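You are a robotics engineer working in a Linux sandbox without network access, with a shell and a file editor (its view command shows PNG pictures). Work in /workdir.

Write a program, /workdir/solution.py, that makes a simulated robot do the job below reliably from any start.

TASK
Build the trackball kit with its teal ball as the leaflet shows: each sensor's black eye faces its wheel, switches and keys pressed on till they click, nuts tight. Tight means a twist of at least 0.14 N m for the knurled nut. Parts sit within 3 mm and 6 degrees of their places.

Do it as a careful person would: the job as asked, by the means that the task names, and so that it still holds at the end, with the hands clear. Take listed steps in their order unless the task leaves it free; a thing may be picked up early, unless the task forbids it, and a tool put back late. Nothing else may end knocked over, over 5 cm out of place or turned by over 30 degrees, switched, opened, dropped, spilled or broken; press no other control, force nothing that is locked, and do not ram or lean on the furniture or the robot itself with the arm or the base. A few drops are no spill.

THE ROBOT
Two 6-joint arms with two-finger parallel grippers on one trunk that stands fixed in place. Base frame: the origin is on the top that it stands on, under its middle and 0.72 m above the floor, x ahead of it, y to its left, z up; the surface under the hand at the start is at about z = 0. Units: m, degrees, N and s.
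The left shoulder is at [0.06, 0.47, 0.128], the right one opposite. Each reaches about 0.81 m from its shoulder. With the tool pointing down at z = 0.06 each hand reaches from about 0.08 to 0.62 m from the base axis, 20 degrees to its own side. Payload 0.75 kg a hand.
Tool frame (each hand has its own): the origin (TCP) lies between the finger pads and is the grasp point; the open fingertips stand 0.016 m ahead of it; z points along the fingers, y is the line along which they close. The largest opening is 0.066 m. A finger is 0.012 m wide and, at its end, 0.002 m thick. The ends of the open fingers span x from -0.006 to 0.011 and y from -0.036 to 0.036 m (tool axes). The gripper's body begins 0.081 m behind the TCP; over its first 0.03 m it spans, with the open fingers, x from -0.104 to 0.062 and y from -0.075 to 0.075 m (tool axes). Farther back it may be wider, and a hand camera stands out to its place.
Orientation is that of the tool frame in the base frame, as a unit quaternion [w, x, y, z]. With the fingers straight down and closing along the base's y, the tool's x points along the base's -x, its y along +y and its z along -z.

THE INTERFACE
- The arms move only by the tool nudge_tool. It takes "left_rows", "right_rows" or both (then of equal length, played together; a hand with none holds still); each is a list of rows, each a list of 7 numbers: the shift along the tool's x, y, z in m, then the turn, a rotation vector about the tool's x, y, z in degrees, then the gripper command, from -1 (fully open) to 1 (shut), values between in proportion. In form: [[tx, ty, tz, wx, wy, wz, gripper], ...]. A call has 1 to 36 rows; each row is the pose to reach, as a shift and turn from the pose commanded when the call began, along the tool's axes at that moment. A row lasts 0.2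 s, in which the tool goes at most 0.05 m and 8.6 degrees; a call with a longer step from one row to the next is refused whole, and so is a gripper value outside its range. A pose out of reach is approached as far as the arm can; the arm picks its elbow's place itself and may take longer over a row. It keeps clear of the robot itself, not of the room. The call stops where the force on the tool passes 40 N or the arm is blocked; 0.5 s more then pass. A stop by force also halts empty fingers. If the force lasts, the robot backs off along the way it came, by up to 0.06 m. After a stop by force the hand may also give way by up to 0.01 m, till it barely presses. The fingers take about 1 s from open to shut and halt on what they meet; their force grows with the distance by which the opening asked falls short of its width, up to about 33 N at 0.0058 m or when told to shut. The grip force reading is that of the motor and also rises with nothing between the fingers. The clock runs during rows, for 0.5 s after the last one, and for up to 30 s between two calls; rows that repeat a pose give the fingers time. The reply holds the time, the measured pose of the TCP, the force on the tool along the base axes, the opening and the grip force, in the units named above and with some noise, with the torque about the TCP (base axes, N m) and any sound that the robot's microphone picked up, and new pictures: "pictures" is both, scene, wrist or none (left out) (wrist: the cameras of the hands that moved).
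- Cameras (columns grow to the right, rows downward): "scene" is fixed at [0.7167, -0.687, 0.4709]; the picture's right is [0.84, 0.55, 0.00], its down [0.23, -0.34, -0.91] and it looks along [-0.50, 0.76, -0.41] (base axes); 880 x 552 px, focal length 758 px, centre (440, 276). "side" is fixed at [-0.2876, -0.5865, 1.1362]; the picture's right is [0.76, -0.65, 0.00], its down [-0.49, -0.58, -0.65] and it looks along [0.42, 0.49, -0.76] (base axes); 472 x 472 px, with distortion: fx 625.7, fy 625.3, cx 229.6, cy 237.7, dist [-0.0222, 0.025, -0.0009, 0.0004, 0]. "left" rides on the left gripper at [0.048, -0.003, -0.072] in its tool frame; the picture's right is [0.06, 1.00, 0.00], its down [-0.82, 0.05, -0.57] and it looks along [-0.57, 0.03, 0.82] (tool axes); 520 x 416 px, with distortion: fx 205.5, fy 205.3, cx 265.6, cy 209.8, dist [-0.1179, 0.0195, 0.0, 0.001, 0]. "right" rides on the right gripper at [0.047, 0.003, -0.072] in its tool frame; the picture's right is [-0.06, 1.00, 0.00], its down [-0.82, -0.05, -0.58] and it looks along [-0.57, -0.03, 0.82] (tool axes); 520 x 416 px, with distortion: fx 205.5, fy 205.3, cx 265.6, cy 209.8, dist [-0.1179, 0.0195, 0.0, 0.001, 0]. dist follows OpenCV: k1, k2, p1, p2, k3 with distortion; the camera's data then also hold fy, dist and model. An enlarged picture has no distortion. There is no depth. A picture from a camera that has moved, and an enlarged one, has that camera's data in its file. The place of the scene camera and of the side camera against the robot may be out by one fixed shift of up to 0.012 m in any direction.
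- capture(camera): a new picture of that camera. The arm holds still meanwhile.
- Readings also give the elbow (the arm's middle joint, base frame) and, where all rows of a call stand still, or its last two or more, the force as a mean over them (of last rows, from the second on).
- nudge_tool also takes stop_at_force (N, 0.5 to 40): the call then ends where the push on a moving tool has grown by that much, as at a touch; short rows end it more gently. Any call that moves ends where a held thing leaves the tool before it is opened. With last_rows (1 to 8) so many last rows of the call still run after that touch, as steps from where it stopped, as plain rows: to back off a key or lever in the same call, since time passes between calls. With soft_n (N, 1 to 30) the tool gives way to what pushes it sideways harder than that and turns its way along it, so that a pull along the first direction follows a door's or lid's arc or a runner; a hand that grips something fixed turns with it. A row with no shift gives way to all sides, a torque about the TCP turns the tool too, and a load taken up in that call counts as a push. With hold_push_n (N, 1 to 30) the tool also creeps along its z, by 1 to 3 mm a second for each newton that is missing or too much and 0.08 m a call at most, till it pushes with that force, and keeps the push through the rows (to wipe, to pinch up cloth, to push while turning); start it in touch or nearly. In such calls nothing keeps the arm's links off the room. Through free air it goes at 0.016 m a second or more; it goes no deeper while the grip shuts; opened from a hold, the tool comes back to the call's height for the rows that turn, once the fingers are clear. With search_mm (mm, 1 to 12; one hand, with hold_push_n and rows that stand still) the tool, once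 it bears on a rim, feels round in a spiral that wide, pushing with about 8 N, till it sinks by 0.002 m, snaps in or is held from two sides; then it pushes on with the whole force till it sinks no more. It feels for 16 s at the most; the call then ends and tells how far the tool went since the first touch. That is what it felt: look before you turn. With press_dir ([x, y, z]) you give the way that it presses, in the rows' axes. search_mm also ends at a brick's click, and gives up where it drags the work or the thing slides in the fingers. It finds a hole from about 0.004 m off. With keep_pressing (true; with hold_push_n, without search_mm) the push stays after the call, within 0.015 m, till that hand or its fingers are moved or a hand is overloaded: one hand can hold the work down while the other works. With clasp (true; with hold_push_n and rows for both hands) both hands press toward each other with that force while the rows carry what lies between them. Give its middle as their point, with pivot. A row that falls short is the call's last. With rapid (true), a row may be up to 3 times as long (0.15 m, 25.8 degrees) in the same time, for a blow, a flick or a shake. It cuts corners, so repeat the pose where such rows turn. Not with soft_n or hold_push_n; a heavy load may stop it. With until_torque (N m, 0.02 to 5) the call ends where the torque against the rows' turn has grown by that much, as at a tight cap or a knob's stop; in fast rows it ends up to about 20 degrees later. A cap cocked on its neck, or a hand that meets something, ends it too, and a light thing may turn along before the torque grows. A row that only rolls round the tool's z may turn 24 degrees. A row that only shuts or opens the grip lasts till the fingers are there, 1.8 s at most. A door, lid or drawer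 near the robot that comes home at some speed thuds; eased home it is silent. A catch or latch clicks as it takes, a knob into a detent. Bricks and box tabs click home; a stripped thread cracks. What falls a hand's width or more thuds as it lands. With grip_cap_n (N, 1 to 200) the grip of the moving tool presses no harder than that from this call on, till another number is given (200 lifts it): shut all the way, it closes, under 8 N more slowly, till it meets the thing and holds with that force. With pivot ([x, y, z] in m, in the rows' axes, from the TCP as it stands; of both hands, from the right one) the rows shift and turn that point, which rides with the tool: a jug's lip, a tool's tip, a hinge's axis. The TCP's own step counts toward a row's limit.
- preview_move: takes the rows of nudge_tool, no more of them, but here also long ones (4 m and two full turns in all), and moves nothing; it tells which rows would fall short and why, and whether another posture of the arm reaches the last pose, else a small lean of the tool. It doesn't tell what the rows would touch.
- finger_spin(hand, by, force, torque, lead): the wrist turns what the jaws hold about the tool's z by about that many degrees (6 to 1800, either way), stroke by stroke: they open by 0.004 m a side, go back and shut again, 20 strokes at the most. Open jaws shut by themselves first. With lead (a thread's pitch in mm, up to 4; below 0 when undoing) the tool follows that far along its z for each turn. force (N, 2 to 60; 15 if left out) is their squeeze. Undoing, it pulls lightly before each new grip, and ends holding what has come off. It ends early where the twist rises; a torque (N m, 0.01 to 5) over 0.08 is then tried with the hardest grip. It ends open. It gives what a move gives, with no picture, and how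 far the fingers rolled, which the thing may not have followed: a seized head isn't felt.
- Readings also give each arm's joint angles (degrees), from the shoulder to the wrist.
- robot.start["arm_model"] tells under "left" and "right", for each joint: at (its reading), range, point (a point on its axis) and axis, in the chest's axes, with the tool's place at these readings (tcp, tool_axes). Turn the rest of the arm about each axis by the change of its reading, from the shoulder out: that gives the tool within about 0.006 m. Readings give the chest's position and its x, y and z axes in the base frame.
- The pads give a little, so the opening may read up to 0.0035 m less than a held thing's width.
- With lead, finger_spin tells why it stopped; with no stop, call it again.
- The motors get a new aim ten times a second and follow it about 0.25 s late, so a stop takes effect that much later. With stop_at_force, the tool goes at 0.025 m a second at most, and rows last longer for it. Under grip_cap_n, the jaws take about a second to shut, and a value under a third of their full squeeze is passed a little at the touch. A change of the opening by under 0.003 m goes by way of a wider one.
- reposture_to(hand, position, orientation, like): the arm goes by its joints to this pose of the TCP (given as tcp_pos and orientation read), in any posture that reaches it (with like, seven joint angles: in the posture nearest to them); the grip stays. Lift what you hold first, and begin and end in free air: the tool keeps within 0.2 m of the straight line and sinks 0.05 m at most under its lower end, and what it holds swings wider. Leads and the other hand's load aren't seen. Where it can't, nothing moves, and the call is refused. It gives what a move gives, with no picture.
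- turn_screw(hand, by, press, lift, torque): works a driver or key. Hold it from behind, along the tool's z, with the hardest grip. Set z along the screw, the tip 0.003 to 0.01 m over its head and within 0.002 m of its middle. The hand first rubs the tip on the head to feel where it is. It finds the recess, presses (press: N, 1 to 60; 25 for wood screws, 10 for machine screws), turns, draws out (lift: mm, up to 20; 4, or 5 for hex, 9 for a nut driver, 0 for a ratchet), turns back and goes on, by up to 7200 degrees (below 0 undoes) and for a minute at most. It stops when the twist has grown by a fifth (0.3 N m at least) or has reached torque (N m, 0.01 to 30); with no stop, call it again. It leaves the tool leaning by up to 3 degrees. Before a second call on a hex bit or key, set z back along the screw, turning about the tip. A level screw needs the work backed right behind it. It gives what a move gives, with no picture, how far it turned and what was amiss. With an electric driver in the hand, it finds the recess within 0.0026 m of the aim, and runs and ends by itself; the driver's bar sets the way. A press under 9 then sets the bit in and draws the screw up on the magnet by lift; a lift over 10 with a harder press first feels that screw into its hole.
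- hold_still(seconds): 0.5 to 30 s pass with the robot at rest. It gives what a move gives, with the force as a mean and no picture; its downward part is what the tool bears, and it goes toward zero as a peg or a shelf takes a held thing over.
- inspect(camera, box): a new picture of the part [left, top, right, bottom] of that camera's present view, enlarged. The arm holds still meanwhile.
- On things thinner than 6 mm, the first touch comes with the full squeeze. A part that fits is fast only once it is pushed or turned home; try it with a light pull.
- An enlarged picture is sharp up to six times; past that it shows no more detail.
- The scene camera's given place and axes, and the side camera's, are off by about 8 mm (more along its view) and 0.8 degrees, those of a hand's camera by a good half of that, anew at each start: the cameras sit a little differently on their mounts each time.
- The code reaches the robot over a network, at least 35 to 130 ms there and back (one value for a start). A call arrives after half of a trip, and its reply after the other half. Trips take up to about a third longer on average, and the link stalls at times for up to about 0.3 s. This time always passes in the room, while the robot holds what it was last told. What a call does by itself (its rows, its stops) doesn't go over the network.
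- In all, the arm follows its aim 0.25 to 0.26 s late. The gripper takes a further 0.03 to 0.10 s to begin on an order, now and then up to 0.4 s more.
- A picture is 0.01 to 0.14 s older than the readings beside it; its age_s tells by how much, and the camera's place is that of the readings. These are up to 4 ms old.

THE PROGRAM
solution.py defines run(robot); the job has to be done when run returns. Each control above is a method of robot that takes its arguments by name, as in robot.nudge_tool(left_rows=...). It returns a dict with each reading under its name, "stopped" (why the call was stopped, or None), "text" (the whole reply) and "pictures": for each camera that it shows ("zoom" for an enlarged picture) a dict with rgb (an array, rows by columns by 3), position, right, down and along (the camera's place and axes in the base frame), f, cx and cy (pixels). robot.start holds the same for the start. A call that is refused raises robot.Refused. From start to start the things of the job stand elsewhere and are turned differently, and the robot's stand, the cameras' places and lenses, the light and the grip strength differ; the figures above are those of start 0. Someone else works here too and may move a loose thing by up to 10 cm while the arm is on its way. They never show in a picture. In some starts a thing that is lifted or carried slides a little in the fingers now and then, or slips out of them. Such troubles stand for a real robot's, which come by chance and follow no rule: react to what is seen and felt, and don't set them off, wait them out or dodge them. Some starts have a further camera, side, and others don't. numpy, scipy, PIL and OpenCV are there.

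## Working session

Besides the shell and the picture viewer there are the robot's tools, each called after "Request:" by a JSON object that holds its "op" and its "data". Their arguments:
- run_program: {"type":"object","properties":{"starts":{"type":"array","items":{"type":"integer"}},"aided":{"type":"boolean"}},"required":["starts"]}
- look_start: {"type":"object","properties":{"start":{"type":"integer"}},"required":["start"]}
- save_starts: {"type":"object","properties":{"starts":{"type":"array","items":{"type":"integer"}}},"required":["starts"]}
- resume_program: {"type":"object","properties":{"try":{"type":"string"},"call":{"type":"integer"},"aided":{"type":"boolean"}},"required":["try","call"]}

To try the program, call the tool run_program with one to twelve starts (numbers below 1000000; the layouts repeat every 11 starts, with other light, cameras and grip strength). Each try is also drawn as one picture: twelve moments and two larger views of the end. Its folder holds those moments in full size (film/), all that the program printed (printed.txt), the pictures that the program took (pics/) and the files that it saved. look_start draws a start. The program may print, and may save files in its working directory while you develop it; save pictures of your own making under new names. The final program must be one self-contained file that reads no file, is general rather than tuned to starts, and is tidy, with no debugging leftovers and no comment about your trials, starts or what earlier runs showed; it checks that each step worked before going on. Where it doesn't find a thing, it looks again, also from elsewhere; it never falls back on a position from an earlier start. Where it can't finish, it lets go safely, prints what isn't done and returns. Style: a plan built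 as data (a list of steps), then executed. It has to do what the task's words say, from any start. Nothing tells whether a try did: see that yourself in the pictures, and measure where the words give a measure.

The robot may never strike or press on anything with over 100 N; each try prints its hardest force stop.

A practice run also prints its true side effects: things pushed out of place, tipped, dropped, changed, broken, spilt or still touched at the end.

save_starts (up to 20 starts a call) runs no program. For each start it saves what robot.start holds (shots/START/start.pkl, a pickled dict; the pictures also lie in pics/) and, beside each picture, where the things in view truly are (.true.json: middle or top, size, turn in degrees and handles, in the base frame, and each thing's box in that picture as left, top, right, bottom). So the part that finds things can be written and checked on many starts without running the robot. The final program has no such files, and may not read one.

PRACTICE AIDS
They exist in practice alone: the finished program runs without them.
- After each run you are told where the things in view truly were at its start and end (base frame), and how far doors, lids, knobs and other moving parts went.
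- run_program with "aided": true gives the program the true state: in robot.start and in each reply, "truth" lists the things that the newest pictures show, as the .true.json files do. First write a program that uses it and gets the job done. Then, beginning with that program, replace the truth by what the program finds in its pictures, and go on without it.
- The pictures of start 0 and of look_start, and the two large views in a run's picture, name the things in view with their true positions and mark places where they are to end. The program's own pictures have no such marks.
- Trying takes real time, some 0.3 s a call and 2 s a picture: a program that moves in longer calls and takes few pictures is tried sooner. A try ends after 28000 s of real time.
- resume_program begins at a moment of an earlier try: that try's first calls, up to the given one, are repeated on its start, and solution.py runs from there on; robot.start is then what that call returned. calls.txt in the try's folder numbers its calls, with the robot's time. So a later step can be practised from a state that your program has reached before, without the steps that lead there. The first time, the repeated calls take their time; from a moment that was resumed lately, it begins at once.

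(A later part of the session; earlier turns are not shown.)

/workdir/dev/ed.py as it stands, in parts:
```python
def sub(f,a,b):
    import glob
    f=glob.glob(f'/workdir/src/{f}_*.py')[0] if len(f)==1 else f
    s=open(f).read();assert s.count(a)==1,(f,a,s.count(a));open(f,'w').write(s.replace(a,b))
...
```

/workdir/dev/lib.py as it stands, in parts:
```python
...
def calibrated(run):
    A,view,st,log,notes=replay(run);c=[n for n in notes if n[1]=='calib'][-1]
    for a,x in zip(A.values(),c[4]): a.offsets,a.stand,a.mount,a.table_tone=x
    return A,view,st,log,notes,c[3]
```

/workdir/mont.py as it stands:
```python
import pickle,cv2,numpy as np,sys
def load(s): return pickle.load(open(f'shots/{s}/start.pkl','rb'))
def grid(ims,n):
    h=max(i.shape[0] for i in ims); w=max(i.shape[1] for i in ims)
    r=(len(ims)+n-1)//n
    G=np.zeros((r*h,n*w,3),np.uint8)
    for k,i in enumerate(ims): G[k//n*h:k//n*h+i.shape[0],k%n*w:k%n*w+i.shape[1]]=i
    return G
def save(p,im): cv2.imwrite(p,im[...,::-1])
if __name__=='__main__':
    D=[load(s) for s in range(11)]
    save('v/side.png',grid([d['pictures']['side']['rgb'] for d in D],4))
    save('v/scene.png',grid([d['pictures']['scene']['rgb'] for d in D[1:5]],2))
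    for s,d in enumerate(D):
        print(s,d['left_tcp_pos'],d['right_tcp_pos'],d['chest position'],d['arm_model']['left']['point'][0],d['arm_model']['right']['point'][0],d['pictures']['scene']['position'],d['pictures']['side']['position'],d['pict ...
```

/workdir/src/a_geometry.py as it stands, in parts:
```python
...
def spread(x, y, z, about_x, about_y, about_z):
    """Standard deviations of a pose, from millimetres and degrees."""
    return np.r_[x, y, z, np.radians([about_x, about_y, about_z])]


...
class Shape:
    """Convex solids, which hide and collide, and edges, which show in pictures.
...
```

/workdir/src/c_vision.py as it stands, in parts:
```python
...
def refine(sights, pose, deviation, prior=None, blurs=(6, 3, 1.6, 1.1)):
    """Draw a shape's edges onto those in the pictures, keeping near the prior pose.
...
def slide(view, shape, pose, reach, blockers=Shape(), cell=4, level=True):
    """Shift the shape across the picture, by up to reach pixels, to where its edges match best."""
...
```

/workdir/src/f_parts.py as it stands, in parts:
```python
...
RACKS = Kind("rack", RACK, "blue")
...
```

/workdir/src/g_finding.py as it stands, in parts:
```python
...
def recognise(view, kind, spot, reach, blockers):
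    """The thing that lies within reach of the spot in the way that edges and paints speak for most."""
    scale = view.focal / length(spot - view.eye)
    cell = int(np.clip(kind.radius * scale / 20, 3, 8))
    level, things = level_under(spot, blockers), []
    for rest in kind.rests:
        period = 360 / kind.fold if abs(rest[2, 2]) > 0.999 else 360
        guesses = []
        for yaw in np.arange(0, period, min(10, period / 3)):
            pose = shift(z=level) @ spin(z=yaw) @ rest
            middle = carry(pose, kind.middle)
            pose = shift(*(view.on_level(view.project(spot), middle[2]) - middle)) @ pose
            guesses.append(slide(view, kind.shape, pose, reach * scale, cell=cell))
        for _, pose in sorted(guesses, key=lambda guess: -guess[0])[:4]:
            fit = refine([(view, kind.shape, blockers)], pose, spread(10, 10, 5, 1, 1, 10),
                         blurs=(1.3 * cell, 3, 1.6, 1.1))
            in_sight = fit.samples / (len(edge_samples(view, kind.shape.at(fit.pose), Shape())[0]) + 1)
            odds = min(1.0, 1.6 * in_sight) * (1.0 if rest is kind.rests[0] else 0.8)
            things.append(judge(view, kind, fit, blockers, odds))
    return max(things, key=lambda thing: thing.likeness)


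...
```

```bash
cd /workdir/dev; cat pm.py; python3 pm.py 024 246:77 246:79; python3 lg.py 024_start246 2>&1 | head -60
```

```text
from lib import *
# pm.py run:call ... : pictures with the fit noted right after them, from several runs
ims=[];C={}
for a in sys.argv[2:]:
    run,c=a.split(':');run=f'{sys.argv[1]}_start{run}'
    if run not in C: C[run]=calibrated(run)
    A,view,st,log,notes,base=C[run]
    if c[0]=='s': c=[n[0] for n in notes if n[1]=='setback'][int(c[1:])]
    c=int(c)
    while log[c-1][0]!='inspect': c-=1
    v=view(c-1);im=v.rgb.copy()
    for n in notes:
        if n[0]==c and n[1] in('measure','load'): draw(v,KINDS[n[2]].shape.at(n[4]),im=im)
        if n[0]==c and n[1]=='kit': draw(v,(BASE+join(s.kind.shape.at(s.seat) for s in PLAN[:n[5]])).at(n[3]),im=im)
        if n[1]=='lead' and n[5]==c-1: k,l,p=max(n[4],key=lambda x:x[1]);draw(v,KINDS[k].shape.at(p),im=im)
    cv2.putText(im,f'{run[-3:]}:{c}',(2,16),0,.6,(255,255,255),2);ims.append(im)
save('v/a.png',grid(ims,3 if len(ims)!=4 else 2))

== first sensor left c5 w15 g7.0 4.5  @215; meas 0.66 z8.9 [-1.8 0.6 8.8 1.1 2.2 -1.0] @218; meas 0.69 z8.9 [-0.1 0.0 -0.0 0.5 0.2 0.3] @220; meas 0.70 z8.8 [0.4 0.4 -0.1 0.2 -0.1 0.1] @225; grasp [-0.1 0.3 -0.3 -0.7 0.2 0.0]; shut 14.1; load 0.75 [0.9 0.1 5.3 -0.2 0.4 0.1] @232; kit 0.69 [0.0 0.5 0.4 0.0 0.2 0.1]; load 0.77 [0.8 -0.0 5.5 0.1 0.3 0.1] @238; kit 0.71 [0.2 -0.5 -0.1 0.0 0.1 0.1]; sink p0(0.4 -0.1 19.2); p0(0.3 0.1 18.2); p0(0.2 0.4 16.1); p0(-0.4 0.7 13.8); p0(-0.4 0.8 10.3); p0(0.2 0.6 8.2); p0(0.2 0.5 6.1); p0(0.5 0.6 4.0); p0(0.3 0.4 2.3); p0(-0.0 0.3 1.1); p0(0.2 0.4 -0.9); p2(0.2 0.4 -1.0); p4(0.3 0.3 -1.0); p6(0.3 0.1 -1.0); load 0.65 [1.0 0.0 5.5 -0.0 0.7 -0.0] @254; INFO left -1.0 ; kit 0.69 [-0.1 0.4 -0.0 -0.1 0.0 0.0]; meas 0.57 z16.7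 [0.5 -0.4 0.7 -0.2 -0.7 0.3] @260; SEATED [0.4 0.5 0.7 0.7 -0.2 0.3]; 
== second sensor left c3 w18 g7.0 7.0  @261; meas 0.53 z-0.1 [0.2 -0.9 -0.2 0.1 0.4 0.3] @264; meas 0.53 z-0.1 [0.1 0.1 -0.0 -0.1 -0.0 -0.2] @266; meas 0.51 z-0.1 [0.1 -0.2 -0.0 0.1 -0.1 0.1] @271; grasp [-0.2 0.2 0.0 -0.3 -0.1 0.1]; shut 16.9; load 0.74 [-0.1 0.2 -0.8 -0.4 -0.6 -0.0] @278; kit 0.81 [0.1 -0.3 0.0 -0.4 0.2 -0.2]; load 0.73 [-0.2 0.2 -0.7 -0.5 -0.5 0.1] @286; kit 0.81 [-0.3 -0.3 -0.0 -0.2 0.2 0.1]; sink p0(0.1 0.1 16.4); p0(-0.2 -0.6 14.7); p2(1.9 -0.9 14.3); p2(-0.3 0.3 10.7); p2(0.1 0.6 7.6); p2(-0.1 0.2 4.8); p2(-0.1 -0.0 1.6); p2(-0.0 -0.3 0.1); p4(0.1 -0.3 -0.0); p6(0.2 -0.4 -0.0); load 0.68 [-0.2 0.2 -0.8 -0.4 -0.6 0.1] @298; INFO left 0.0 ; kit 0.80 [0.3 0.3 0.1 0.0 -0.0 -0.1]; meas 0.60 z16.1 [-0.1 -0.4 0.3 0.2 -0.2 0.0] @304; SEATED [0.4 -0.1 0.2 0.2 0.2 0.0]; INFO follow 0.5 -0.2 0.3 0.2 0.0 0.0 0.0; INFO follow 0.6 -0.0 -0.1 0.1 0.0 0.0 -0.0; 
== first roller left c3 w12 g7.0 7.0  @427; meas 0.59 z30.6 [0.6 -0.6 -0.2 -0.3 -0.1 -0.0] @431; meas 0.66 z30.4 [0.1 -0.0 -0.2 0.0 -0.0 -0.0] @433; meas 0.57 z30.6 [0.0 -0.2 0.2 -0.0 -0.0 0.0] @438; grasp [0.3 -0.2 -0.1 -0.5 0.6 0.1]; shut 10.9; load 0.69 [0.4 0.0 0.0 -0.1 0.7 0.3] @445; INFO forks 29.0; load 0.69 [0.6 0.1 -0.3 -0.2 1.1 0.2] @448; kit 0.67 [0.1 0.1 0.6 -0.1 0.2 0.0]; load 0.69 [0.6 0.1 -0.2 -0.3 1.1 0.1] @454; kit 0.64 [0.4 0.2 -0.2 0.1 0.0 0.0]; sink p0(-0.2 -0.1 14.4); p0(0.1 -0.4 12.7); p0(-0.3 0.1 10.3); p0(-0.1 -0.2 7.6); p0(-0.1 -0.1 4.1); p0(0.2 -0.4 1.2); p0(0.1 -0.1 -0.1); p2(0.1 -0.1 -0.1); p4(0.1 -0.2 -0.2); p6(0.1 -0.1 -0.2); load 0.65 [0.6 0.0 -0.3 -0.3 0.7 0.1] @466; INFO left -0.1 ; kit 0.66 [-0.1 -0.2 -0.0 0.0 -0.1 -0.1]; meas 0.55 z35.0 [-0.0 -0.5 -0.1 -0.3 -0.5 -0.5] @472; SEATED [0.5 -0.0 -0.1 0.5 -0.3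 -0.5]; 
== second roller left c4 w12 g7.0 7.0  @472; meas 0.55 z30.6 [0.4 -1.3 -0.5 0.2 -0.1 -0.1] @475; meas 0.60 z30.5 [0.0 -0.1 -0.0 0.2 -0.0 0.1] @477; meas 0.51 z30.6 [0.1 -0.3 0.1 0.0 -0.0 -0.1] @482; grasp [0.6 -0.2 -0.3 -0.3 0.2 0.2]; shut 10.6; load 0.73 [0.9 0.0 -0.1 0.2 0.4 -0.2] @488; INFO forks 28.6; load 0.73 [1.0 0.0 -0.5 0.2 0.9 -0.2] @491; kit 0.64 [0.4 -0.5 0.5 -0.1 -0.3 -0.0]; load 0.69 [1.0 0.1 -0.5 0.3 0.8 -0.2] @497; kit 0.63 [-0.5 0.4 0.1 -0.0 0.1 -0.0]; sink p0(0.1 0.0 15.5); p0(0.1 0.1 13.4); p0(0.4 -0.5 11.8); p0(-0.0 0.2 10.8); p0(-0.5 0.1 9.3); p0(-0.2 0.0 6.2); p0(-0.2 -0.0 3.4); p0(0.1 -0.8 2.2); p0(0.6 -0.1 -0.1); p2(0.6 -0.2 -0.2); p4(0.8 -0.4 -0.3); p6(0.8 -0.5 -0.4); load 0.60 [1.0 0.1 -0.3 0.1 0.0 0.1] @511; INFO left -0.4 ; kit 0.66 [-0.0 -0.0 -0.1 0.0 0.0 0.0]; meas 0.50 z34.9 [0.3 0.0 -0.3 0.2 0.6 0.1] @517; SEATED [-0.0 0.3 -0.3 -0.6 0.2 0.1]; 
== idler left c3 w12 g7.0 7.0  @517; meas 0.60 z29.5 [0.8 -1.8 0.9 1.4 -0.1 -0.4] @520; meas 0.62 z30.1 [0.3 0.2 0.6 0.4 -0.1 0.0] @522; meas 0.59 z30.3 [0.1 -0.1 0.2 0.2 -0.0 0.0] @527; grasp [-0.2 0.4 0.2 -0.7 0.7 -0.0]; shut 10.8; load 0.73 [-0.5 0.0 0.3 -0.1 0.4 -0.1] @532; INFO forks 22.2; load 0.76 [-0.3 0.1 0.0 0.0 0.3 -0.0] @535; kit 0.63 [0.4 0.1 0.2 0.1 0.1 0.2]; load 0.74 [-0.3 0.1 0.1 0.0 0.1 -0.1] @541; kit 0.63 [-0.1 -0.1 0.2 0.0 0.0 -0.1]; sink p0(-0.1 0.7 13.3); p0(0.6 -0.4 11.8); p0(0.1 0.2 9.5); p0(0.2 0.0 7.9); p0(-0.1 0.0 6.3); p0(-0.2 0.3 5.0); p0(0.2 -0.4 3.0); p0(0.0 0.2 1.1); p0(-0.1 -0.5 -0.6); p2(-0.1 -0.6 -0.6); p4(0.0 -0.7 -0.7); p6(0.1 -0.7 -0.7); load 0.58 [0.0 0.1 -0.5 0.2 0.7 -0.0] @555; INFO left -0.2 ; kit 0.63 [0.1 -0.0 0.1 -0.0 -0.0 0.0]; meas 0.67 z35.0 [-0.1 -0.2 -0.2 0.9 -0.5 -0.2] @561; SEATED [0.2 -0.1 -0.2 0.5 0.9 -0.2]; 
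== switch board left c3 w12 g7.0 7.0  @561; meas 0.66 z-0.7 [-0.1 -0.5 -0.8 0.1 0.0 0.1] @565; meas 0.64 z-0.5 [0.0 -0.4 0.2 -0.1 -0.1 -0.0] @567; meas 0.60 z-0.4 [-0.1 0.1 0.1 0.1 0.0 0.1] @572; grasp [0.4 -0.3 0.5 -0.9 -0.1 -0.2]; shut 11.1; load 0.81 [-0.1 -0.0 0.2 0.5 -0.3 -0.1] @581; kit 0.69 [0.5 -0.5 -0.2 0.3 -0.1 0.0]; load 0.81 [-0.1 -0.0 0.1 0.6 -0.2 -0.0] @587; kit 0.65 [0.0 0.1 0.5 -0.1 -0.2 0.1]; sink p0(-0.3 1.1 12.5); p0(-0.6 0.5 9.8); p0(0.3 0.7 7.5); p0(-0.2 0.1 5.4); p0(-0.3 0.1 3.2); p0(-0.4 0.5 0.9); p2(-0.3 -0.5 0.4); p4(-0.2 -0.3 0.0); p6(-0.3 -0.3 0.0); load 0.81 [-0.0 -0.1 0.0 1.0 0.0 0.1] @598; INFO left 0.0 ; kit 0.62 [-0.4 0.0 -0.1 -0.1 -0.0 -0.0]; meas 0.68 z21.4 [0.1 -0.3 0.3 -0.3 0.5 -0.0] @604; SEATED [0.3 0.1 0.3 -0.5 -0.3 -0.0]; 
== red switch left c6 w14 g7.0 7.0  @604; meas 0.79 z1.1 [0.0 0.4 1.0 2.0 -0.1 0.0] @607; meas 0.79 z1.1 [-0.2 0.2 -0.0 0.4 0.1 0.0] @609; meas 0.78 z1.0 [0.3 0.2 -0.1 0.2 -0.1 -0.1] @615; grasp [0.2 0.1 -1.3 -0.4 -0.1 0.1]; shut 12.9; load 0.74 [-0.1 0.2 -1.2 -0.4 1.7 -0.1] @625; kit 0.65 [-0.3 -0.5 0.4 0.2 -0.1 0.0]; load 0.76 [-0.1 0.1 -1.4 -0.2 1.4 -0.1] @630; kit 0.65 [0.2 0.1 -0.1 -0.0 0.1 0.0]; sink p0(-0.0 0.1 8.6); p0(0.2 0.1 6.3); p0(0.0 0.2 4.0); p0(0.3 -0.1 1.2); p0(0.5 -0.2 0.3); p2(0.3 -0.1 0.0); p4(0.3 -0.2 -0.1); p6(0.3 -0.2 -0.1); load 0.78 [-0.1 0.1 -1.4 -0.2 1.5 0.1] @640; INFO left -0.0 snap; press 7 0.3 -0.2 -0.0  F2.7 -4.1 13.5; kit 0.68 [-0.3 0.3 -0.0 -0.0 -0.0 -0.0]; meas 0.77 z25.5 [0.2 0.2 1.8 -2.1 -0.2 0.0] @647; SEATED [-0.2 0.2 1.8 0.2 -2.1 0.1]; 
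== yellow switch left c4 w14 g7.0 7.0  @647; meas 0.74 z1.8 [-0.6 0.3 1.7 -0.6 -0.9 0.3] @650; meas 0.56 z0.9 [0.4 -0.3 -1.0 -0.5 -0.5 -0.2] @652; meas 0.49 z0.5 [0.2 -0.2 -0.3 -0.1 -0.2 -0.1] @658; grasp [0.3 0.3 0.1 0.4 -0.0 -0.1]; shut 12.9; load 0.73 [-1.0 -0.1 0.7 0.8 2.1 -0.1] @664; kit 0.69 [0.3 -0.5 -0.3 -0.2 0.4 -0.0]; load 0.75 [-0.7 0.1 -0.2 0.3 1.6 -0.2] @671; kit 0.71 [-0.3 -0.2 -0.1 -0.0 0.1 0.1]; sink p0(0.5 -0.4 8.5); p0(0.3 -0.8 5.6); p0(0.4 0.0 3.0); p0(0.7 -0.1 1.1); p2(0.7 -0.0 0.8); p4(0.7 -0.1 0.7); p6(0.6 -0.1 0.6); load 0.76 [-1.1 0.1 -0.2 0.2 -0.6 -0.2] @680; INFO left 0.8 snap; press 7 0.6 0.5 0.8  F0.1 -1.0 13.7; kit 0.69 [0.5 0.1 0.3 -0.2 -0.1 -0.1]; meas 0.78 z25.4 [0.0 0.2 2.1 -2.0 -0.5 -0.2] @687; SEATED [-0.2 0.0 2.1 0.5 -2.0 -0.2]; 
== red key right c12 w26 g7.0 7.0  @687; meas 0.84 z-0.9 [-0.9 -0.4 -1.0 -0.1 -0.5 0.1] @692; meas 0.89 z-1.2 [-0.0 -0.1 -0.3 0.1 -0.1 -0.1] @694; meas 0.88 z-1.3 [0.1 0.0 -0.0 -0.1 -0.0 0.0] @698; grasp [0.3 0.5 0.0 0.4 0.3 -0.0]; shut 25.6; load 0.87 [-0.1 -0.2 -0.1 0.9 -0.2 0.5] @705; kit 0.68 [-0.3 0.8 0.8 0.1 -0.0 -0.3]; load 0.82 [-0.9 -0.3 2.5 1.5 -0.9 0.5] @710; kit 0.69 [-0.3 0.1 -0.0 0.1 0.0 0.1]; sink p0(-0.0 -1.0 7.6); p0(-0.0 -0.4 3.3); p0(0.1 0.1 1.4); p2(0.2 0.6 1.4); p2(-0.6 0.4 0.2); p4(-0.6 0.4 0.0); p6(-0.6 0.4 -0.0); load 0.88 [-0.9 -0.3 2.5 1.3 -0.9 0.5] @719; INFO left 0.0 snap; press 7 -0.7 0.8 0.1  F4.9 12.2 11.3; kit 0.71 [0.2 0.0 -0.7 0.0 -0.1 -0.2]; meas 0.90 z38.8 [0.0 0.2 1.4 -0.7 0.4 0.3] @726; SEATED [-0.2 0.0 1.4 -0.4 -0.7 0.3]; 
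== yellow key left c3 w26 g7.0 7.0  @726; meas 0.82 z-0.3 [0.4 -2.2 -0.6 -1.5 -0.8 -0.6] @731; meas 0.64 z-1.0 [0.1 -0.0 -0.7 1.5 0.7 -0.3] @733; meas 0.70 z-0.3 [-0.2 0.1 0.7 1.5 -0.1 0.2] @739; grasp [-0.1 1.1 -0.8 -3.0 -0.6 0.0]; shut 25.3; load 0.74 [1.0 0.1 -2.0 -0.4 4.4 0.2] @747; kit 0.68 [0.6 -0.3 -0.2 -0.2 0.1 0.1]; load 0.74 [1.2 0.1 -2.2 -0.5 4.7 0.1] @753; kit 0.66 [0.1 0.0 0.2 0.1 0.0 -0.0]; sink p0(-0.1 -0.6 11.1); p0(0.2 -1.2 8.9); p0(0.4 -0.5 6.7); p0(0.4 0.0 4.3); p0(0.2 0.2 2.1); p2(-0.1 0.5 1.3); p4(-0.1 0.5 1.0); p6(-0.1 0.5 0.9); load 0.78 [0.6 0.2 -1.9 -0.6 3.6 -0.1] @763; INFO left 0.6 snap; press 7 -0.4 0.3 0.7  F-1.4 2.3 13.5; kit 0.67 [-0.6 0.0 0.0 -0.0 -0.2 -0.2]; meas 0.76 z37.8 [0.0 0.1 0.5 0.3 1.4 -0.1] @770; SEATED [-0.1 0.0 0.5 -1.4 0.3 -0.1]; 
== top plate left c3 w20.6 g7.0 7.0  @770; meas 0.77 z-1.3 [0.8 -0.3 -1.6 -0.4 -0.0 0.1] @773; meas 0.74 z-1.3 [-0.2 -0.1 0.1 0.3 0.2 -0.0] @775; meas 0.66 z-1.3 [0.2 -0.0 0.0 -0.1 0.1 -0.1] @781; grasp [0.4 0.8 -1.0 -0.2 -0.4 0.3]; shut 20.2; load 0.83 [0.1 0.4 -0.1 -2.8 0.7 -0.2] @789; kit 0.68 [-0.3 0.4 0.2 -0.3 0.1 0.0]; load 0.83 [0.0 0.3 -0.2 -2.6 0.6 -0.2] @796; kit 0.67 [0.2 -0.1 0.4 -0.1 0.1 -0.0]; sink p0(0.3 -0.3 28.1); p0(-0.6 -0.2 25.8); p0(-0.7 0.0 23.4); p0(0.4 0.8 21.8); p0(0.5 0.7 20.5); p0(0.4 0.7 18.7); p0(0.3 0.1 16.2); p0(0.5 -0.1 14.3); p0(0.2 0.2 13.1); p0(0.2 0.6 11.0); p0(-0.0 0.4 8.9); p0(0.0 0.8 6.8); p0(0.5 -0.2 5.9); p0(0.3 -0.2 4.8); p0(0.3 0.0 3.0); p0(0.3 -0.3 0.8); p0(0.2 -0.1 -0.3); p2(0.2 -0.1 -0.6); p2(0.3 0.2 -1.4); p4(0.3 0.1 -1.5); p6(0.2 0.1 -2.0); load 0.82 [0.0 0.6 -1.4 -4.6 0.3 -0.3] @819; INFO left -1.9 ; kit 0.64 [-0.2 0.7 -0.1 0.0 -0.2 0.1]; meas 0.75 z47.8 [0.5 -0.4 -0.6 0.7 0.3 0.1] @825; SEATED [0.4 0.5 -0.6 -0.3 0.7 0.1]; 
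== first nut left c3 w22 g7.0 7.0  @825; meas 0.55 z-0.7 [0.7 -0.7 -0.8 0.1 -0.6 -0.1] @828; meas 0.50 z-0.7 [0.2 -0.1 0.1 -0.0 -0.1 -0.0] @830; meas 0.49 z-0.9 [-0.2 -0.2 -0.2 0.1 0.2 0.0] @834; grasp [-0.2 -0.5 0.0 0.1 -0.2 0.1]; shut 20.3; load 0.75 [1.0 -0.1 -0.3 0.6 0.0 0.5] @844; kit 0.73 [0.4 -0.0 0.1 -0.0 0.6 -0.2]; load 0.74 [1.1 -0.0 -0.3 0.5 0.2 0.5] @851; kit 0.72 [0.1 0.3 -0.1 0.0 -0.0 -0.0]; sink p0(-0.4 -0.6 13.1); p0(-0.6 -0.5 8.9); p0(-0.4 -0.4 5.3); p0(-0.6 0.1 1.9); p0(-0.9 0.1 0.7); p2(-0.5 -0.5 0.2); p4(-0.5 -0.4 0.2); p6(-0.4 -0.4 0.2); load 0.71 [1.6 0.0 -0.6 0.2 -0.1 9.0] @861; INFO left 0.5 ; kit 0.72 [-0.0 0.1 -0.0 -0.1 -0.0 0.1]; meas 0.55 z62.2 [-0.3 -0.9 -0.1 -0.8 -0.9 13.4] @867; SEATED [0.9 -0.3 -0.1 0.9 -0.9 13.4]; meas 0.57 z62.4 [-0.4 -0.2 0.1 -0.3 -0.1 13.5] @875; meas 0.48 z62.5 [-0.1 0.2 0.1 -0.1 0.0 -0.1] @882; INFO stroke 1.6 -0.5 19.2 w 20.4; INFO to -129.4 2.8 1.6 18.7 w 20.3; meas 0.47 z62.0 [-1.5 1.5 -0.6 -0.1 -0.0 -12.1] @891; INFO stroke 0.0 -0.2 21.4 w 20.5; INFO to -129.2 0.0 0.6 20.9 w 20.5; meas 0.49 z61.4 [-0.4 0.5 -0.5 -0.0 -0.1 -11.0] @900; INFO stroke -1.2 -0.3 20.9 w 20.0; INFO to -129.7 -0.6 0.1 20.1 w 19.6; meas 0.51 z60.8 [-0.3 0.3 -0.6 0.0 0.0 -4.8] @909; INFO stroke -0.7 0.1 20.1 w 19.5; INFO to -129.5 -0.6 0.1 19.5 w 19.5; meas 0.49 z60.3 [-0.1 0.2 -0.6 -0.0 -0.1 -17.7] @918; INFO stroke 1.1 -0.5 19.2 w 20.9; INFO to -129.5 1.5 0.6 18.4 w 20.9; meas 0.46 z59.7 [-0.6 0.5 -0.6 -0.0 -0.0 9.9] @927; INFO stroke -0.0 0.0 18.7 w 20.9; INFO to -129.6 -0.1 -0.0 18.1 w 20.9; meas 0.50 z59.4 [-0.0 0.1 -0.3 0.1 -0.0 -11.3] @936; INFO stroke 0.2 -0.1 19.6 w 20.3; INFO to -129.6 0.2 -0.0 19.2 w 19.5; meas 0.50 z58.6 [0.1 0.2 -0.7 0.0 -0.1 -3.3] @945; INFO stroke 0.6 -0.5 19.0 w 20.2; INFO to -129.9 1.0 0.4 18.3 w 20.0; meas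 0.50 z57.8 [-0.8 0.3 -0.8 0.0 -0.0 10.0] @954; INFO stroke -0.1 0.2 18.7 w 20.7; INFO to 31.5 -0.5 -0.2 18.5 w 20.7; INFO wrench 7.0 0.0 16.0 16.0 13.0 9.0 8.0 6.0 -12.0 3.0 -0.0 8.0 15.0 w 19.5 0.2 0.1 -0.0; meas 0.48 z57.8 [0.1 0.1 -0.1 -0.1 -0.1 8.9] @974; INFO stroke -0.4 0.4 23.0 w 19.6; INFO to 127.4 -0.1 0.1 23.0 w 19.5; INFO wrench 7.0 0.0 21.0 21.1 26.0 31.2 w 20.2 -0.7 -1.1 -0.0; kit 0.72 [-2.8 3.3 0.1 0.0 0.4 1.6]; meas 0.57 z57.8 [-1.1 0.6 -0.3 -0.7 -1.3 -7.0] @989; SEATED [-0.6 -1.1 -0.3 1.3 -0.7 -7.0]; 
== second nut left c5 w22 g7.0 7.0  @989; meas 0.74 z-0.9 [1.4 1.1 -1.0 0.2 -0.3 0.4] @993; meas 0.69 z-1.1 [-0.1 0.1 -0.2 0.1 0.2 -0.0] @995; meas 0.55 z-1.0 [0.0 -0.1 0.1 0.1 0.0 0.0] @1011; grasp [-4.4 1.0 -3.0 -3.0 -8.7 -0.0]; shut 19.6; load 0.66 [0.7 -0.1 -3.0 0.5 -2.2 -10.7] @1030; kit 0.73 [1.1 0.2 0.1 0.1 0.7 0.2]; load 0.65 [0.8 0.0 -3.1 0.1 -2.0 -11.1] @1035; kit 0.72 [0.0 -0.0 -0.3 0.2 -0.2 0.1]; sink p0(-0.6 -0.4 9.9); p0(-0.1 0.2 7.6); p0(-0.5 0.3 1.8); p0(-0.3 -0.2 0.7); p2(-0.3 -0.3 0.6); p4(-0.3 -0.2 0.7); p6(-0.3 -0.2 0.6); load 0.66 [0.8 0.1 -3.2 -0.0 -1.7 -11.2] @1044; INFO left 0.7 ; kit 0.73 [0.2 0.0 0.1 -0.2 0.3 -0.1]; meas 0.58 z62.7 [-0.5 -0.1 0.4 -0.2 -1.3 0.3] @1050; SEATED [0.0 -0.5 0.4 1.3 -0.2 0.3]; meas 0.58 z62.8 [0.4 -0.4 0.5 -0.1 -0.0 0.4] @1058; meas 0.51 z63.1 [-0.2 0.4 0.2 0.0 0.1 -0.2] @1065; INFO stroke 2.6 -0.0 16.2 w 20.3; INFO to -129.6 2.4 0.9 15.6 w 19.4; meas 0.50 z62.6 [-0.2 1.3 -0.5 -0.1 0.1 -1.0] @1074; INFO stroke 1.2 -0.3 14.0 w 20.1; INFO to -129.4 0.9 0.7 13.6 w 19.1; meas 0.52 z62.1 [-0.5 0.7 -0.5 -0.0 0.0 2.5] @1083; INFO stroke -0.1 0.1 19.6 w 20.4; INFO to -129.2 -0.5 0.0 19.1 w 20.4; meas 0.52 z61.4 [0.1 0.1 -0.7 0.0 -0.1 10.0] @1092; INFO stroke -0.2 0.2 20.4 w 21.1; INFO to -129.3 0.3 -0.3 19.6 w 21.1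; meas 0.50 z60.7 [-0.2 0.0 -0.7 -0.0 0.1 -11.1] @1101; INFO stroke 1.4 0.1 17.5 w 20.5; INFO to -129.5 0.6 2.0 17.0 w 19.4; meas 0.52 z60.3 [0.8 1.8 -0.5 0.0 -0.1 -0.5] @1110; INFO stroke -1.9 0.3 20.0 w 20.2; INFO to -129.2 -1.6 0.0 19.4 w 20.1; meas 0.52 z59.6 [0.1 -0.2 -0.7 0.0 0.0 -14.5] @1119; INFO stroke -0.2 0.1 21.6 w 20.9; INFO to -129.3 -0.2 0.0 21.1 w 20.9; meas 0.52 z59.2 [0.0 0.1 -0.4 0.0 -0.1 11.3] @1128; INFO stroke -0.5 -0.0 19.0 w 20.8; INFO to -129.4 -0.4 -0.1 18.5 w 20.8; meas 0.52 z58.6 [0.3 -0.1 -0.6 -0.1 0.0 12.2] @1137; INFO stroke 0.7 -0.3 17.4 w 19.4; INFO to 9.2 0.5 0.1 17.3 w 19.4; INFO wrench 10.3 0.0 15.7 16.7 24.7 25.7 24.7 25.7 29.8 w 20.1 -0.8 0.8 -0.2; kit 0.77 [1.1 4.0 -0.2 0.2 0.6 0.9]; meas 0.60 z57.7 [-0.6 0.3 -0.1 0.3 -1.1 -7.7] @1155; SEATED [-0.3 -0.6 -0.1 1.1 0.3 -7.7]; 
== ring left c3 w7.6 g7.0 7.0  @1155; meas 0.79 z-0.8 [0.4 0.0 -1.0 0.1 0.3 -0.1] @1158; meas 0.78 z-0.7 [0.2 0.2 0.1 -0.1 -0.1 -0.1] @1160; meas 0.78 z-0.8 [0.1 -0.2 -0.1 0.0 0.0 0.1] @1166; grasp [-0.2 -0.3 0.5 -0.0 -2.2 0.5]; shut 6.3; load 0.78 [0.7 0.2 0.7 -0.6 2.1 -1.6] @1174; kit 0.64 [-0.1 -0.5 0.0 -0.0 0.2 -0.2]; load 0.77 [0.6 0.1 0.9 -0.9 1.4 -1.5] @1182; kit 0.63 [0.4 -0.2 0.1 0.3 0.3 -0.0]; sink p2(1.6 -2.1 8.2); p2(0.6 0.2 4.6); p2(0.2 -0.1 0.9); p2(0.8 -0.2 -1.3); p4(0.7 -0.3 -1.8); p6(0.4 -0.5 -2.1); load 0.81 [0.6 0.1 0.8 -0.8 0.7 -1.6] @1190; INFO left -2.2 ; kit 0.65 [-0.1 0.1 -0.2 0.0 0.1 0.0]; meas 0.79 z56.7 [0.3 0.0 -1.2 -0.5 -0.2 0.3] @1196; SEATED [-0.0 0.3 -1.2 0.2 -0.5 0.3]; 
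== ball left c14 w52 g7.0 7.0  @1196; meas 0.76 z25.7 [0.4 -0.5 -0.3 -0.0 0.2 -2.1] @1200; meas 0.72 z26.3 [-0.2 0.5 0.6 0.1 -0.0 -0.6] @1202; meas 0.69 z25.9 [-0.1 -0.1 -0.4 -0.0 0.1 0.4] @1213; grasp [-0.1 0.3 0.3 0.9 0.3 0.0]; shut 50.8; load 0.84 [-2.2 0.1 1.7 0.2 -2.2 -0.4] @1221; kit 0.61 [0.3 0.2 -0.3 -0.1 0.3 0.3]; load 0.85 [-2.3 0.0 1.8 -0.0 -0.4 -0.6] @1227; kit 0.61 [0.4 -0.3 -0.0 -0.0 -0.0 -0.1]; kit 0.64 [-0.1 0.4 -0.3 0.2 0.2 0.1]; meas 0.75 z56.5 [-0.6 0.1 1.4 -0.8 -0.6 0.1] @1238; SEATED [-0.2 -0.6 1.4 0.6 -0.8 0.1]; 
== wrist rest right c11 w38 g7.0 7.0  @1238; meas 0.79 z0.2 [0.4 0.1 -0.1 -0.3 1.8 -0.0] @1243; meas 0.79 z-0.4 [0.2 -0.0 -0.6 -0.1 -0.4 -0.0] @1245; meas 0.71 z-0.6 [0.2 -0.1 -0.2 0.0 -0.5 0.1] @1250; grasp [-0.3 -0.1 -1.7 -0.4 1.3 0.1]; shut 37.3; load 0.76 [-0.8 0.2 -2.0 0.2 -2.5 0.2] @1258; kit 0.72 [-0.8 -0.1 1.2 0.1 0.2 -0.3]; load 0.80 [-0.9 0.3 -2.0 0.2 -2.4 0.1] @1264; kit 0.71 [-0.0 0.1 -0.0 0.1 0.2 0.1]; sink p2(1.1 0.1 16.5); p2(-0.2 -1.9 11.1); p2(0.1 -1.8 7.7); p2(0.1 -1.5 4.4); p2(0.3 -1.3 2.0); p2(0.3 -1.3 0.8); p4(0.3 -1.0 0.5); p6(0.2 -0.5 0.1); load 0.83 [-0.8 0.4 -2.0 0.2 -2.2 -0.1] @1274; INFO left 0.2 ; kit 0.77 [0.8 -1.0 -0.4 0.2 -0.3 0.4]; meas 0.77 z17.9 [-0.4 0.7 1.1 2.7 0.2 0.0] @1280; SEATED [-0.7 -0.4 1.1 -0.1 2.7 0.0]; CPU 122.0 214.0; 
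```

View /workdir/dev/v/a.png

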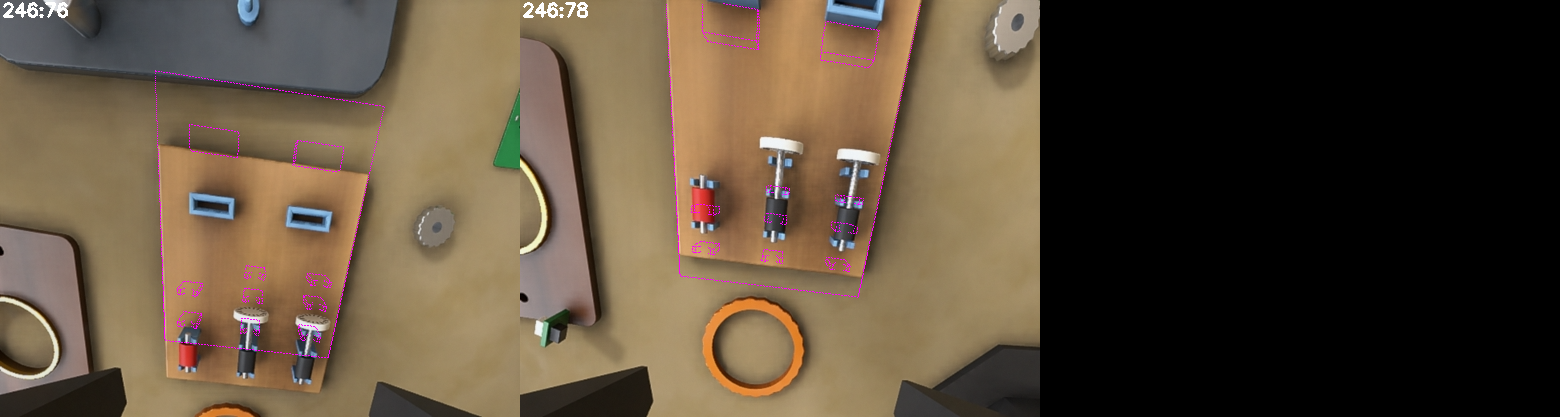

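```bash
cd /workdir/dev; cat lib.py; cat ed.py; cat ld.py; cat smoke.py
```

```text
import sys,glob,pickle,os
sys.path.insert(0,'/workdir')
for _f in sorted(glob.glob('/workdir/src/*.py')): exec(compile(open(_f).read(),_f,'exec'))
from mont import grid,save,load
np.set_printoptions(suppress=True,linewidth=200,precision=2)
def campose(p):
    R=np.array([p['right'],p['down'],p['along']]).T;u,_,v=np.linalg.svd(R)
    return frame(u@v,np.array(p['position'])*1e3)
def draw(view,shape,blockers=Shape(),im=None,col=(255,0,255),s=1):
    im=cv2.resize(view.photo.rgb,None,fx=s,fy=s,interpolation=cv2.INTER_CUBIC) if im is None else im
    for u in edge_samples(view,shape,blockers,most=3000)[1]:
        x,y=np.round((u+.5)*s-.5).astype(int);im[y,x]=col
    return im
def bundle(make,P,items,free,dev,rounds=(4,3,2,1.5,1.1,1.1),sig=2.0,verbose=False):
    """items: list of [[(view,arg,blockers)],pose,prior]"""
    P=dict(P);P0=dict(P)
    for sg in rounds:
        n=len(free);H=np.eye(n)/sig**2;g=np.array([(P0[k]-P[k])/sig**2 for k in free]);C={}
        def get(arg):
            if arg not in C:
                mk=(lambda P:make(P)) if arg is None else (lambda P:make(P,arg))
                S=mk(P);C[arg]=S,np.array([(mk({**P,k:P[k]+.01}).edges[:,:6]-S.edges[:,:6])/.01 for k in free])
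            return C[arg]
        qs=[]
        for it in items:
            f=refine([(v,get(a)[0],b) for v,a,b in it[0]],it[1],dev,prior=it[2],blurs=(sg*1.5,sg));it[1]=f.pose;qs.append(f.quality)
            A=[];B=[];w=[];r=[]
            for v,a,b in it[0]:
                S,D=get(a);Sp=S.at(f.pose);W=Sp.edges[:,13].copy();Sp.edges[:,13]=np.arange(len(W))
                pts,pix,nor,idx=edge_samples(v,Sp,b,most=2000);idx=idx.astype(int)
                if len(pts)<9: continue
                e=Sp.edges[idx];t=(np.linalg.norm(pts-e[:,:3],axis=1)/np.linalg.norm(e[:,3:6]-e[:,:3],axis=1))[None,:,None]
                d=(D[:,idx,:3]*(1-t)+D[:,idx,3:]*t)@f.pose[:3,:3].T
                J=pixel_rates(v,pts,nor,f.pose[:3,3]);fo,tr=match_edges(*edge_profiles(v,pix,nor,int(3*sg+3)),np.zeros(len(pts)),sg)
                A.append(J);B.append((d*J[None,:,:3]).sum(2).T);w.append(tr*W[idx]*.1);r.append(fo)
            if not A: continue
            A,B,w,r=map(np.concatenate,(A,B,w,r));St=np.diag(dev**-2.)
            Haa=np.linalg.inv(A.T*w@A+St);Hab=A.T*w@B
            H+=B.T*w@B-Hab.T@Haa@Hab;g+=B.T*w@r-Hab.T@Haa@(A.T*w@r-St@twist_between(it[2],f.pose))
        d=np.linalg.solve(H,g)
        for k,x in zip(free,d): P[k]+=x
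        if verbose: print(sg,'q',np.round(np.mean(qs),3),np.round(min(qs),2),'step',np.round(abs(d).max(),2))
    sd=np.sqrt(np.diag(np.linalg.inv(H)))
    print('q',np.round(np.mean(qs),2),np.round(min(qs),2),{k:round(float(v),2) for k,v in P.items()},'loose',{k:round(float(s),2) for k,s in zip(free,sd) if s>.15})
    return P
import json
View.rgb=property(lambda s:s.photo.rgb)
def loadrun(run):
    d=run if os.path.isdir(run) else f'/workdir/runs/{run}'
    st,log,notes=pickle.load(open(d+'/log.pkl','rb'));return d,st,log,notes
def runpics(d,log):
    """index of call -> picture with rgb loader"""
    files=sorted(f for f in glob.glob(d+'/pics/*_zoom.png'));files.sort(key=lambda f:int(os.path.basename(f).split('_')[0]))
    idx=[i for i,l in enumerate(log) if l[0]=='inspect']
    files=files[len(files)-len(idx):]
    return dict(zip(idx,files))
def getpic(log,files,i):
    p=dict(log[i][2]['pictures']['zoom']);p['rgb']=cv2.imread(files[i])[...,::-1].copy();return p
def plot(curves,w=300,h=260,title=''):
    im=np.full((h,w,3),255,np.uint8);P=np.vstack([np.c_[x,y] for x,y in curves]);lo,hi=P.min(0),P.max(0)
    cols=[(220,0,0),(0,150,0),(0,0,255),(200,140,0),(160,0,200),(0,170,190),(0,0,0)]
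    for k,(x,y) in enumerate(curves):
        p=(np.c_[x,y]-lo)/np.maximum(hi-lo,1e-9)*[w-20,-(h-35)]+[10,h-10];cv2.polylines(im,[np.int32(p)],False,cols[k%7],1,cv2.LINE_AA)
    cv2.putText(im,f'{title} y {lo[1]:.2f}..{hi[1]:.2f}',(4,14),0,.45,(0,0,0));cv2.rectangle(im,(0,0),(w-1,h-1),(0,0,0));return im
class Rb: pass
def replay(run):
    """arms and a function giving the view of call i"""
    d,st,log,notes=loadrun(run);F=runpics(d,log);r=Rb();r.start=st;A={h:Arm(r,h) for h in('left','right')}
    def view(i):
        a=A[log[i][1]['camera']];a.read(next((log[j][2] for j in range(i,-1,-1) if 'left_tcp_pos' in log[j][2]),st));return a.framed(View(getpic(log,F,i),a))
    return A,view,st,log,notes
D57=np.array([1,1,1,57.3,57.3,57.3])
def NOTE(*a): pass
TN={'trackball base':'base','slotted roller':'slotted roller','idler roller':'idler','wheel sensor':'sensor','top plate':'top plate','thumb wheel ring':'ring','resin ball':'teal ball','switch board':'switch board','wrist rest':'wrist rest','knurled nut':'nut','key switch':'switch','key cap':'key'}
KINDS={k.name:k for k in [s.kind for s in PLAN]+[BASES,RACKS]}
def calibrated(run):
    A,view,st,log,notes=replay(run);c=[n for n in notes if n[1]=='calib'][-1]
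    for a,x in zip(A.values(),c[4]): a.offsets,a.stand,a.mount,a.table_tone=x
    return A,view,st,log,notes,c[3]
def sub(f,a,b):
    import glob
    f=glob.glob(f'/workdir/src/{f}_*.py')[0] if len(f)==1 else f
    s=open(f).read();assert s.count(a)==1,(f,a,s.count(a));open(f,'w').write(s.replace(a,b))
def cut(f,a,b,new):
    import glob
    f=glob.glob(f'/workdir/src/{f}_*.py')[0] if len(f)==1 else f
    s=open(f).read();assert s.count(a)==1,(f,a,s.count(a));i=s.index(a);j=s.index(b,i+1) if b else len(s);open(f,'w').write(s[:i]+new+s[j:])
from lib import *
from collections import defaultdict
def truth_for(s):
    st=loadrun(f'011_start{100+(s-100)%11}')[1];return [(TN[t['name']],np.array(t['centre'])*1e3) for t in st['truth']]
if __name__=='__main__':
  T=defaultdict(list);F=defaultdict(list)
  for run in sorted(glob.glob(f'/workdir/runs/{sys.argv[1]}_*')):
    d,st,log,notes=loadrun(run);s=int(run.split('start')[1]);tr=truth_for(s)
    lo=[n for n in notes if n[1]=='loose']
    if not lo: print(s,'no survey');continue
    first=lo[0]
    got=[(k,l,carry(p,KINDS[k].middle)) for k,l,p in first[2]]
    miss=[(k,c.round()) for k,c in tr if k!='base' and not any(g[0].endswith(k) and length(g[2]-c)<25 for g in got)]
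    false=[(k,round(l,2),c.round()) for k,l,c in got if k not in('rack','yellow key') and not any(k.endswith(t) and length(x-c)<25 for t,x in tr)]
    print(s,'calls',first[0],'leads',sum(n[1]=='lead' and n[0]<=first[0] for n in notes),'n',len(got),'MISS',miss,'FALSE',false)
    for k,c in miss:
        for n in notes:
            if n[1]=='lead' and n[0]<=first[0] and length((n[2]-c)[:2])<50: print('    near',k,n[2].round(),round(n[3]),[(a,round(b,2)) for a,b,_ in n[4]],'call',n[5]+1)
    for n in notes:
        if n[1]=='lead' and n[0]<=first[0]:
            k,l,p=max(n[4],key=lambda x:x[1]);c=carry(p,KINDS[k].middle)
            ok=any(k.endswith(t) and length(x-c)<25 for t,x in tr) or k in('rack','yellow key') and any(g[0]==k and length(g[2]-c)<25 for g in got)
            (T if ok else F)[k].append((round(l,2),f'{s}:{n[5]+1}'))
  for k in T: print(k,'true',sorted(T[k])[:3],'false',sorted(F[k])[::-1][:4])
# runs the builder against a kinematic mock with faked vision and random mishaps, to catch slips in the code
import lib,random,io,contextlib,collections
from pl import *
seed=int(sys.argv[1]);rnd=random.Random(seed);P=float(sys.argv[2]) if len(sys.argv)>2 else .02
st=loadrun(f'011_start{100+seed%11}')[1]
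for h in('left','right'): st['pictures'][h]['rgb']=np.zeros((416,520,3),np.uint8)
class Mock:
    class Refused(Exception): pass
    def __init__(s):
        s.start=st;s.r=dict(st);s.L={h:Arm(s,h) for h in('left','right')};s.C={h:a.links.pose(a.angles+a.lead) for h,a in s.L.items()};s.n=0
    def nudge_tool(s,**kw):
        h='left' if 'left_rows' in kw else 'right';rows=np.array(kw[h+'_rows']);assert 1<=len(rows)<=36 and np.isfinite(rows).all();s.n+=1
        F=[np.eye(4)]+[frame(rotation(np.radians(r[3:6])),r[:3]*1e3) for r in rows]
        for a,b in itertools.pairwise(F):
            t=twist_between(a,b);assert length(t[:3])<50 and np.degrees(length(t[3:]))<(24 if length(t[:5])<1e-6 else 8.6),t
        s.C[h]=s.C[h]@F[-1];L=s.L[h].links;q=L.solve(s.C[h]);T=L.pose(q-L.sag(q));r=s.r=dict(s.r);x,y,z,w=Rotation.from_matrix(T[:3,:3]).as_quat()
        r[h+'_tcp_pos']=T[:3,3]/1e3;r[h+'_orientation']=[w,x,y,z];wd=(1-rows[-1,6])*33
        r[h+'_gripper_width']=(wd if wd>0 else W[0]-1*(W[0]!=22)-2*(W[0]==22) if rnd.random()>P/10 else 0)/1e3;r['heard']='snap' if rnd.random()<.03 else ''
        r['stopped']='torque' if 'until_torque' in kw and rnd.random()<.6 else None;r[h+'_ft_torque']=[0,0,.4*(wd==0)*rnd.random()];r['text']=''
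        return r
    def inspect(s,camera,box): return {'pictures':{'zoom':dict(rgb=np.zeros((52,65,3),np.uint8),f=50,cx=32,cy=26)}}
W=[0];B=Builder(Mock());tb=truth_bench(st)[1];tb.loose.append(Thing(KINDS['yellow key'],shift(200,-300)))
def ff(pose,shape=None): return Fit(pose,.9 if rnd.random()>(.7 if shape is IDLER_FORKS else P) else .1,.8,100)
lib.track=lambda v,sh,pose,*a,**k:ff(pose);lib.refine=lambda s,pose,*a,**k:ff(pose,s[0][1]);lib.paint_agreement=lambda *a:.9
lib.recognise=lambda v,k,*a:Thing(k,np.eye(4))
_pr=lib.plan_route
def pr(*a):
    r=_pr(*a);W[0]=r.width
    if r.cost==np.inf: print(a[3].name,a[2].middle,[(t.kind.name,t.middle.round()) for t in a[1].loose],file=sys.stderr)
    return r
lib.plan_route=pr
for a in B.arms: a.table_tone=np.zeros(3)
def survey(): B.bench.base=tb.base;B.bench.loose=list(tb.loose)
B.survey=survey;home=[(t.kind,t.pose) for t in tb.loose];_s=B.scout.search
B.scout.search=lambda w,cue=None:_s(w,cue)+[Thing(k,p,.8) for k,p in home if k in w]
o=io.StringIO()
with contextlib.redirect_stdout(o): left=B.build()
print(seed,B.robot.n,'left',len(left),[l[9:45] for l in o.getvalue().split('\n')][:14])
```

```bash
cd /workdir/dev; cat > rk.py <<'E'
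from lib import *
import lib,time
# all rack leads of a run series, re-recognised with the present code
for run in sorted(glob.glob(f'/workdir/runs/{sys.argv[1]}_*')):
    A,view,st,log,notes,base=calibrated(run);out=[]
    for n in notes:
        if n[1]=='lead' and n[4][0][0]=='rack':
            v=view(n[5]);t=recognise(v,RACKS,n[2],10+abs(RACKS.radius-n[3]),Shape())
            out.append(f'r{n[3]:.0f} {n[4][0][1]:.2f}->{t.likeness:.2f}')
    print(run[-3:],out)
E
python3 rk.py 024
python3 - <<'E'
from ed import *
sub('g','''            fit = refine([(view, kind.shape, blockers)], pose, spread(10, 10, 5, 1, 1, 10),''','''            if reach > 30:
                _, pose = slide(view, kind.shape, pose, 25 * scale, cell=cell)
            fit = refine([(view, kind.shape, blockers)], pose, spread(10, 10, 5, 1, 1, 10),''')
E
python3 rk.py 024; python3 rk.py 022
```

```text
242 ['r52 0.58->0.58', 'r42 0.11->0.21', 'r44 0.01->0.01']
243 ['r50 0.42->0.42', 'r41 0.14->0.15', 'r41 0.01->0.01']
244 ['r67 0.50->0.50', 'r42 0.01->0.01']
245 ['r54 0.59->0.59', 'r43 0.11->0.22', 'r41 0.01->0.01']
246 ['r54 0.15->0.15', 'r42 0.18->0.19', 'r45 0.01->0.01', 'r54 0.53->0.53', 'r43 0.07->0.16', 'r46 0.01->0.01']
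247 ['r70 0.53->0.53', 'r43 0.02->0.02', 'r52 0.19->0.19', 'r41 0.56->0.57', 'r41 0.01->0.01', 'r52 0.63->0.64', 'r42 0.10->0.59', 'r43 0.01->0.01']
248 ['r67 0.52->0.52', 'r43 0.01->0.01']
249 ['r56 0.59->0.59', 'r42 0.29->0.52', 'r41 0.01->0.01']
250 ['r53 0.54->0.54', 'r43 0.09->0.46', 'r41 0.01->0.01']
251 ['r54 0.56->0.56', 'r43 0.47->0.51', 'r43 0.01->0.01']
252 ['r35 0.51->0.51', 'r42 0.12->0.43', 'r41 0.01->0.01']
242 ['r52 0.58->0.59', 'r42 0.11->0.49', 'r44 0.01->0.01']
243 ['r50 0.42->0.54', 'r41 0.14->0.44', 'r41 0.01->0.01']
244 ['r67 0.50->0.50', 'r42 0.01->0.01']
245 ['r54 0.59->0.59', 'r43 0.11->0.51', 'r41 0.01->0.01']
246 ['r54 0.15->0.57', 'r42 0.18->0.49', 'r45 0.01->0.01', 'r54 0.53->0.55', 'r43 0.07->0.48', 'r46 0.01->0.01']
247 ['r70 0.53->0.53', 'r43 0.02->0.02', 'r52 0.19->0.63', 'r41 0.56->0.56', 'r41 0.01->0.01', 'r52 0.63->0.64', 'r42 0.10->0.58', 'r43 0.01->0.01']
248 ['r67 0.52->0.52', 'r43 0.01->0.01']
249 ['r56 0.59->0.59', 'r42 0.29->0.52', 'r41 0.01->0.01']
250 ['r53 0.54->0.54', 'r43 0.09->0.46', 'r41 0.01->0.01']
251 ['r54 0.56->0.56', 'r43 0.47->0.51', 'r43 0.01->0.01']
252 ['r35 0.51->0.51', 'r42 0.12->0.43', 'r41 0.01->0.01']
220 ['r54 0.47->0.57', 'r43 0.21->0.49', 'r44 0.04->0.01']
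221 ['r52 0.64->0.58', 'r43 0.24->0.48', 'r41 0.01->0.00']
222 ['r71 0.59->0.51', 'r42 0.03->0.01', 'r55 0.57->0.52', 'r47 0.24->0.48', 'r41 0.06->0.02', 'r44 0.53->0.44', 'r52 0.62->0.52', 'r41 0.06->0.01']
223 ['r54 0.62->0.57', 'r43 0.22->0.50', 'r41 0.05->0.01']
224 ['r50 0.54->0.49', 'r41 0.15->0.39', 'r44 0.03->0.01']
225 ['r54 0.62->0.54', 'r43 0.30->0.47', 'r43 0.09->0.01']
226 ['r71 0.61->0.54', 'r43 0.04->0.01']
227 ['r54 0.57->0.52', 'r41 0.19->0.47', 'r42 0.04->0.01', 'r52 0.62->0.57', 'r42 0.47->0.56', 'r44 0.05->0.01', 'r53 0.63->0.56', 'r43 0.47->0.55', 'r43 0.03->0.01', 'r54 0.63->0.57', 'r44 0.48->0.58', 'r43 0.01->0.01']
228 ['r52 0.63->0.58', 'r43 0.26->0.49', 'r41 0.04->0.01', 'r52 0.51->0.57', 'r42 0.26->0.50', 'r43 0.05->0.01', 'r42 0.49->0.43', 'r55 0.38->0.51', 'r41 0.05->0.01', 'r42 0.50->0.45', 'r54 0.44->0.50', 'r41 0.05->0.01', 'r43 0.50->0.43', 'r35 0.61->0.54', 'r43 0.05->0.01', 'r47 0.52->0.44', 'r54 0.35->0.51', 'r42 0.04->0.01', 'r43 0.50->0.43', 'r54 0.39->0.51', 'r42 0.05->0.01']
229 ['r52 0.62->0.57', 'r43 0.49->0.46', 'r44 0.07->0.02']
230 ['r53 0.62->0.57', 'r43 0.25->0.49', 'r41 0.07->0.03', 'r53 0.60->0.63', 'r43 0.16->0.56', 'r41 0.04->0.02', 'r53 0.67->0.63', 'r43 0.19->0.56', 'r41 0.05->0.02']
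```

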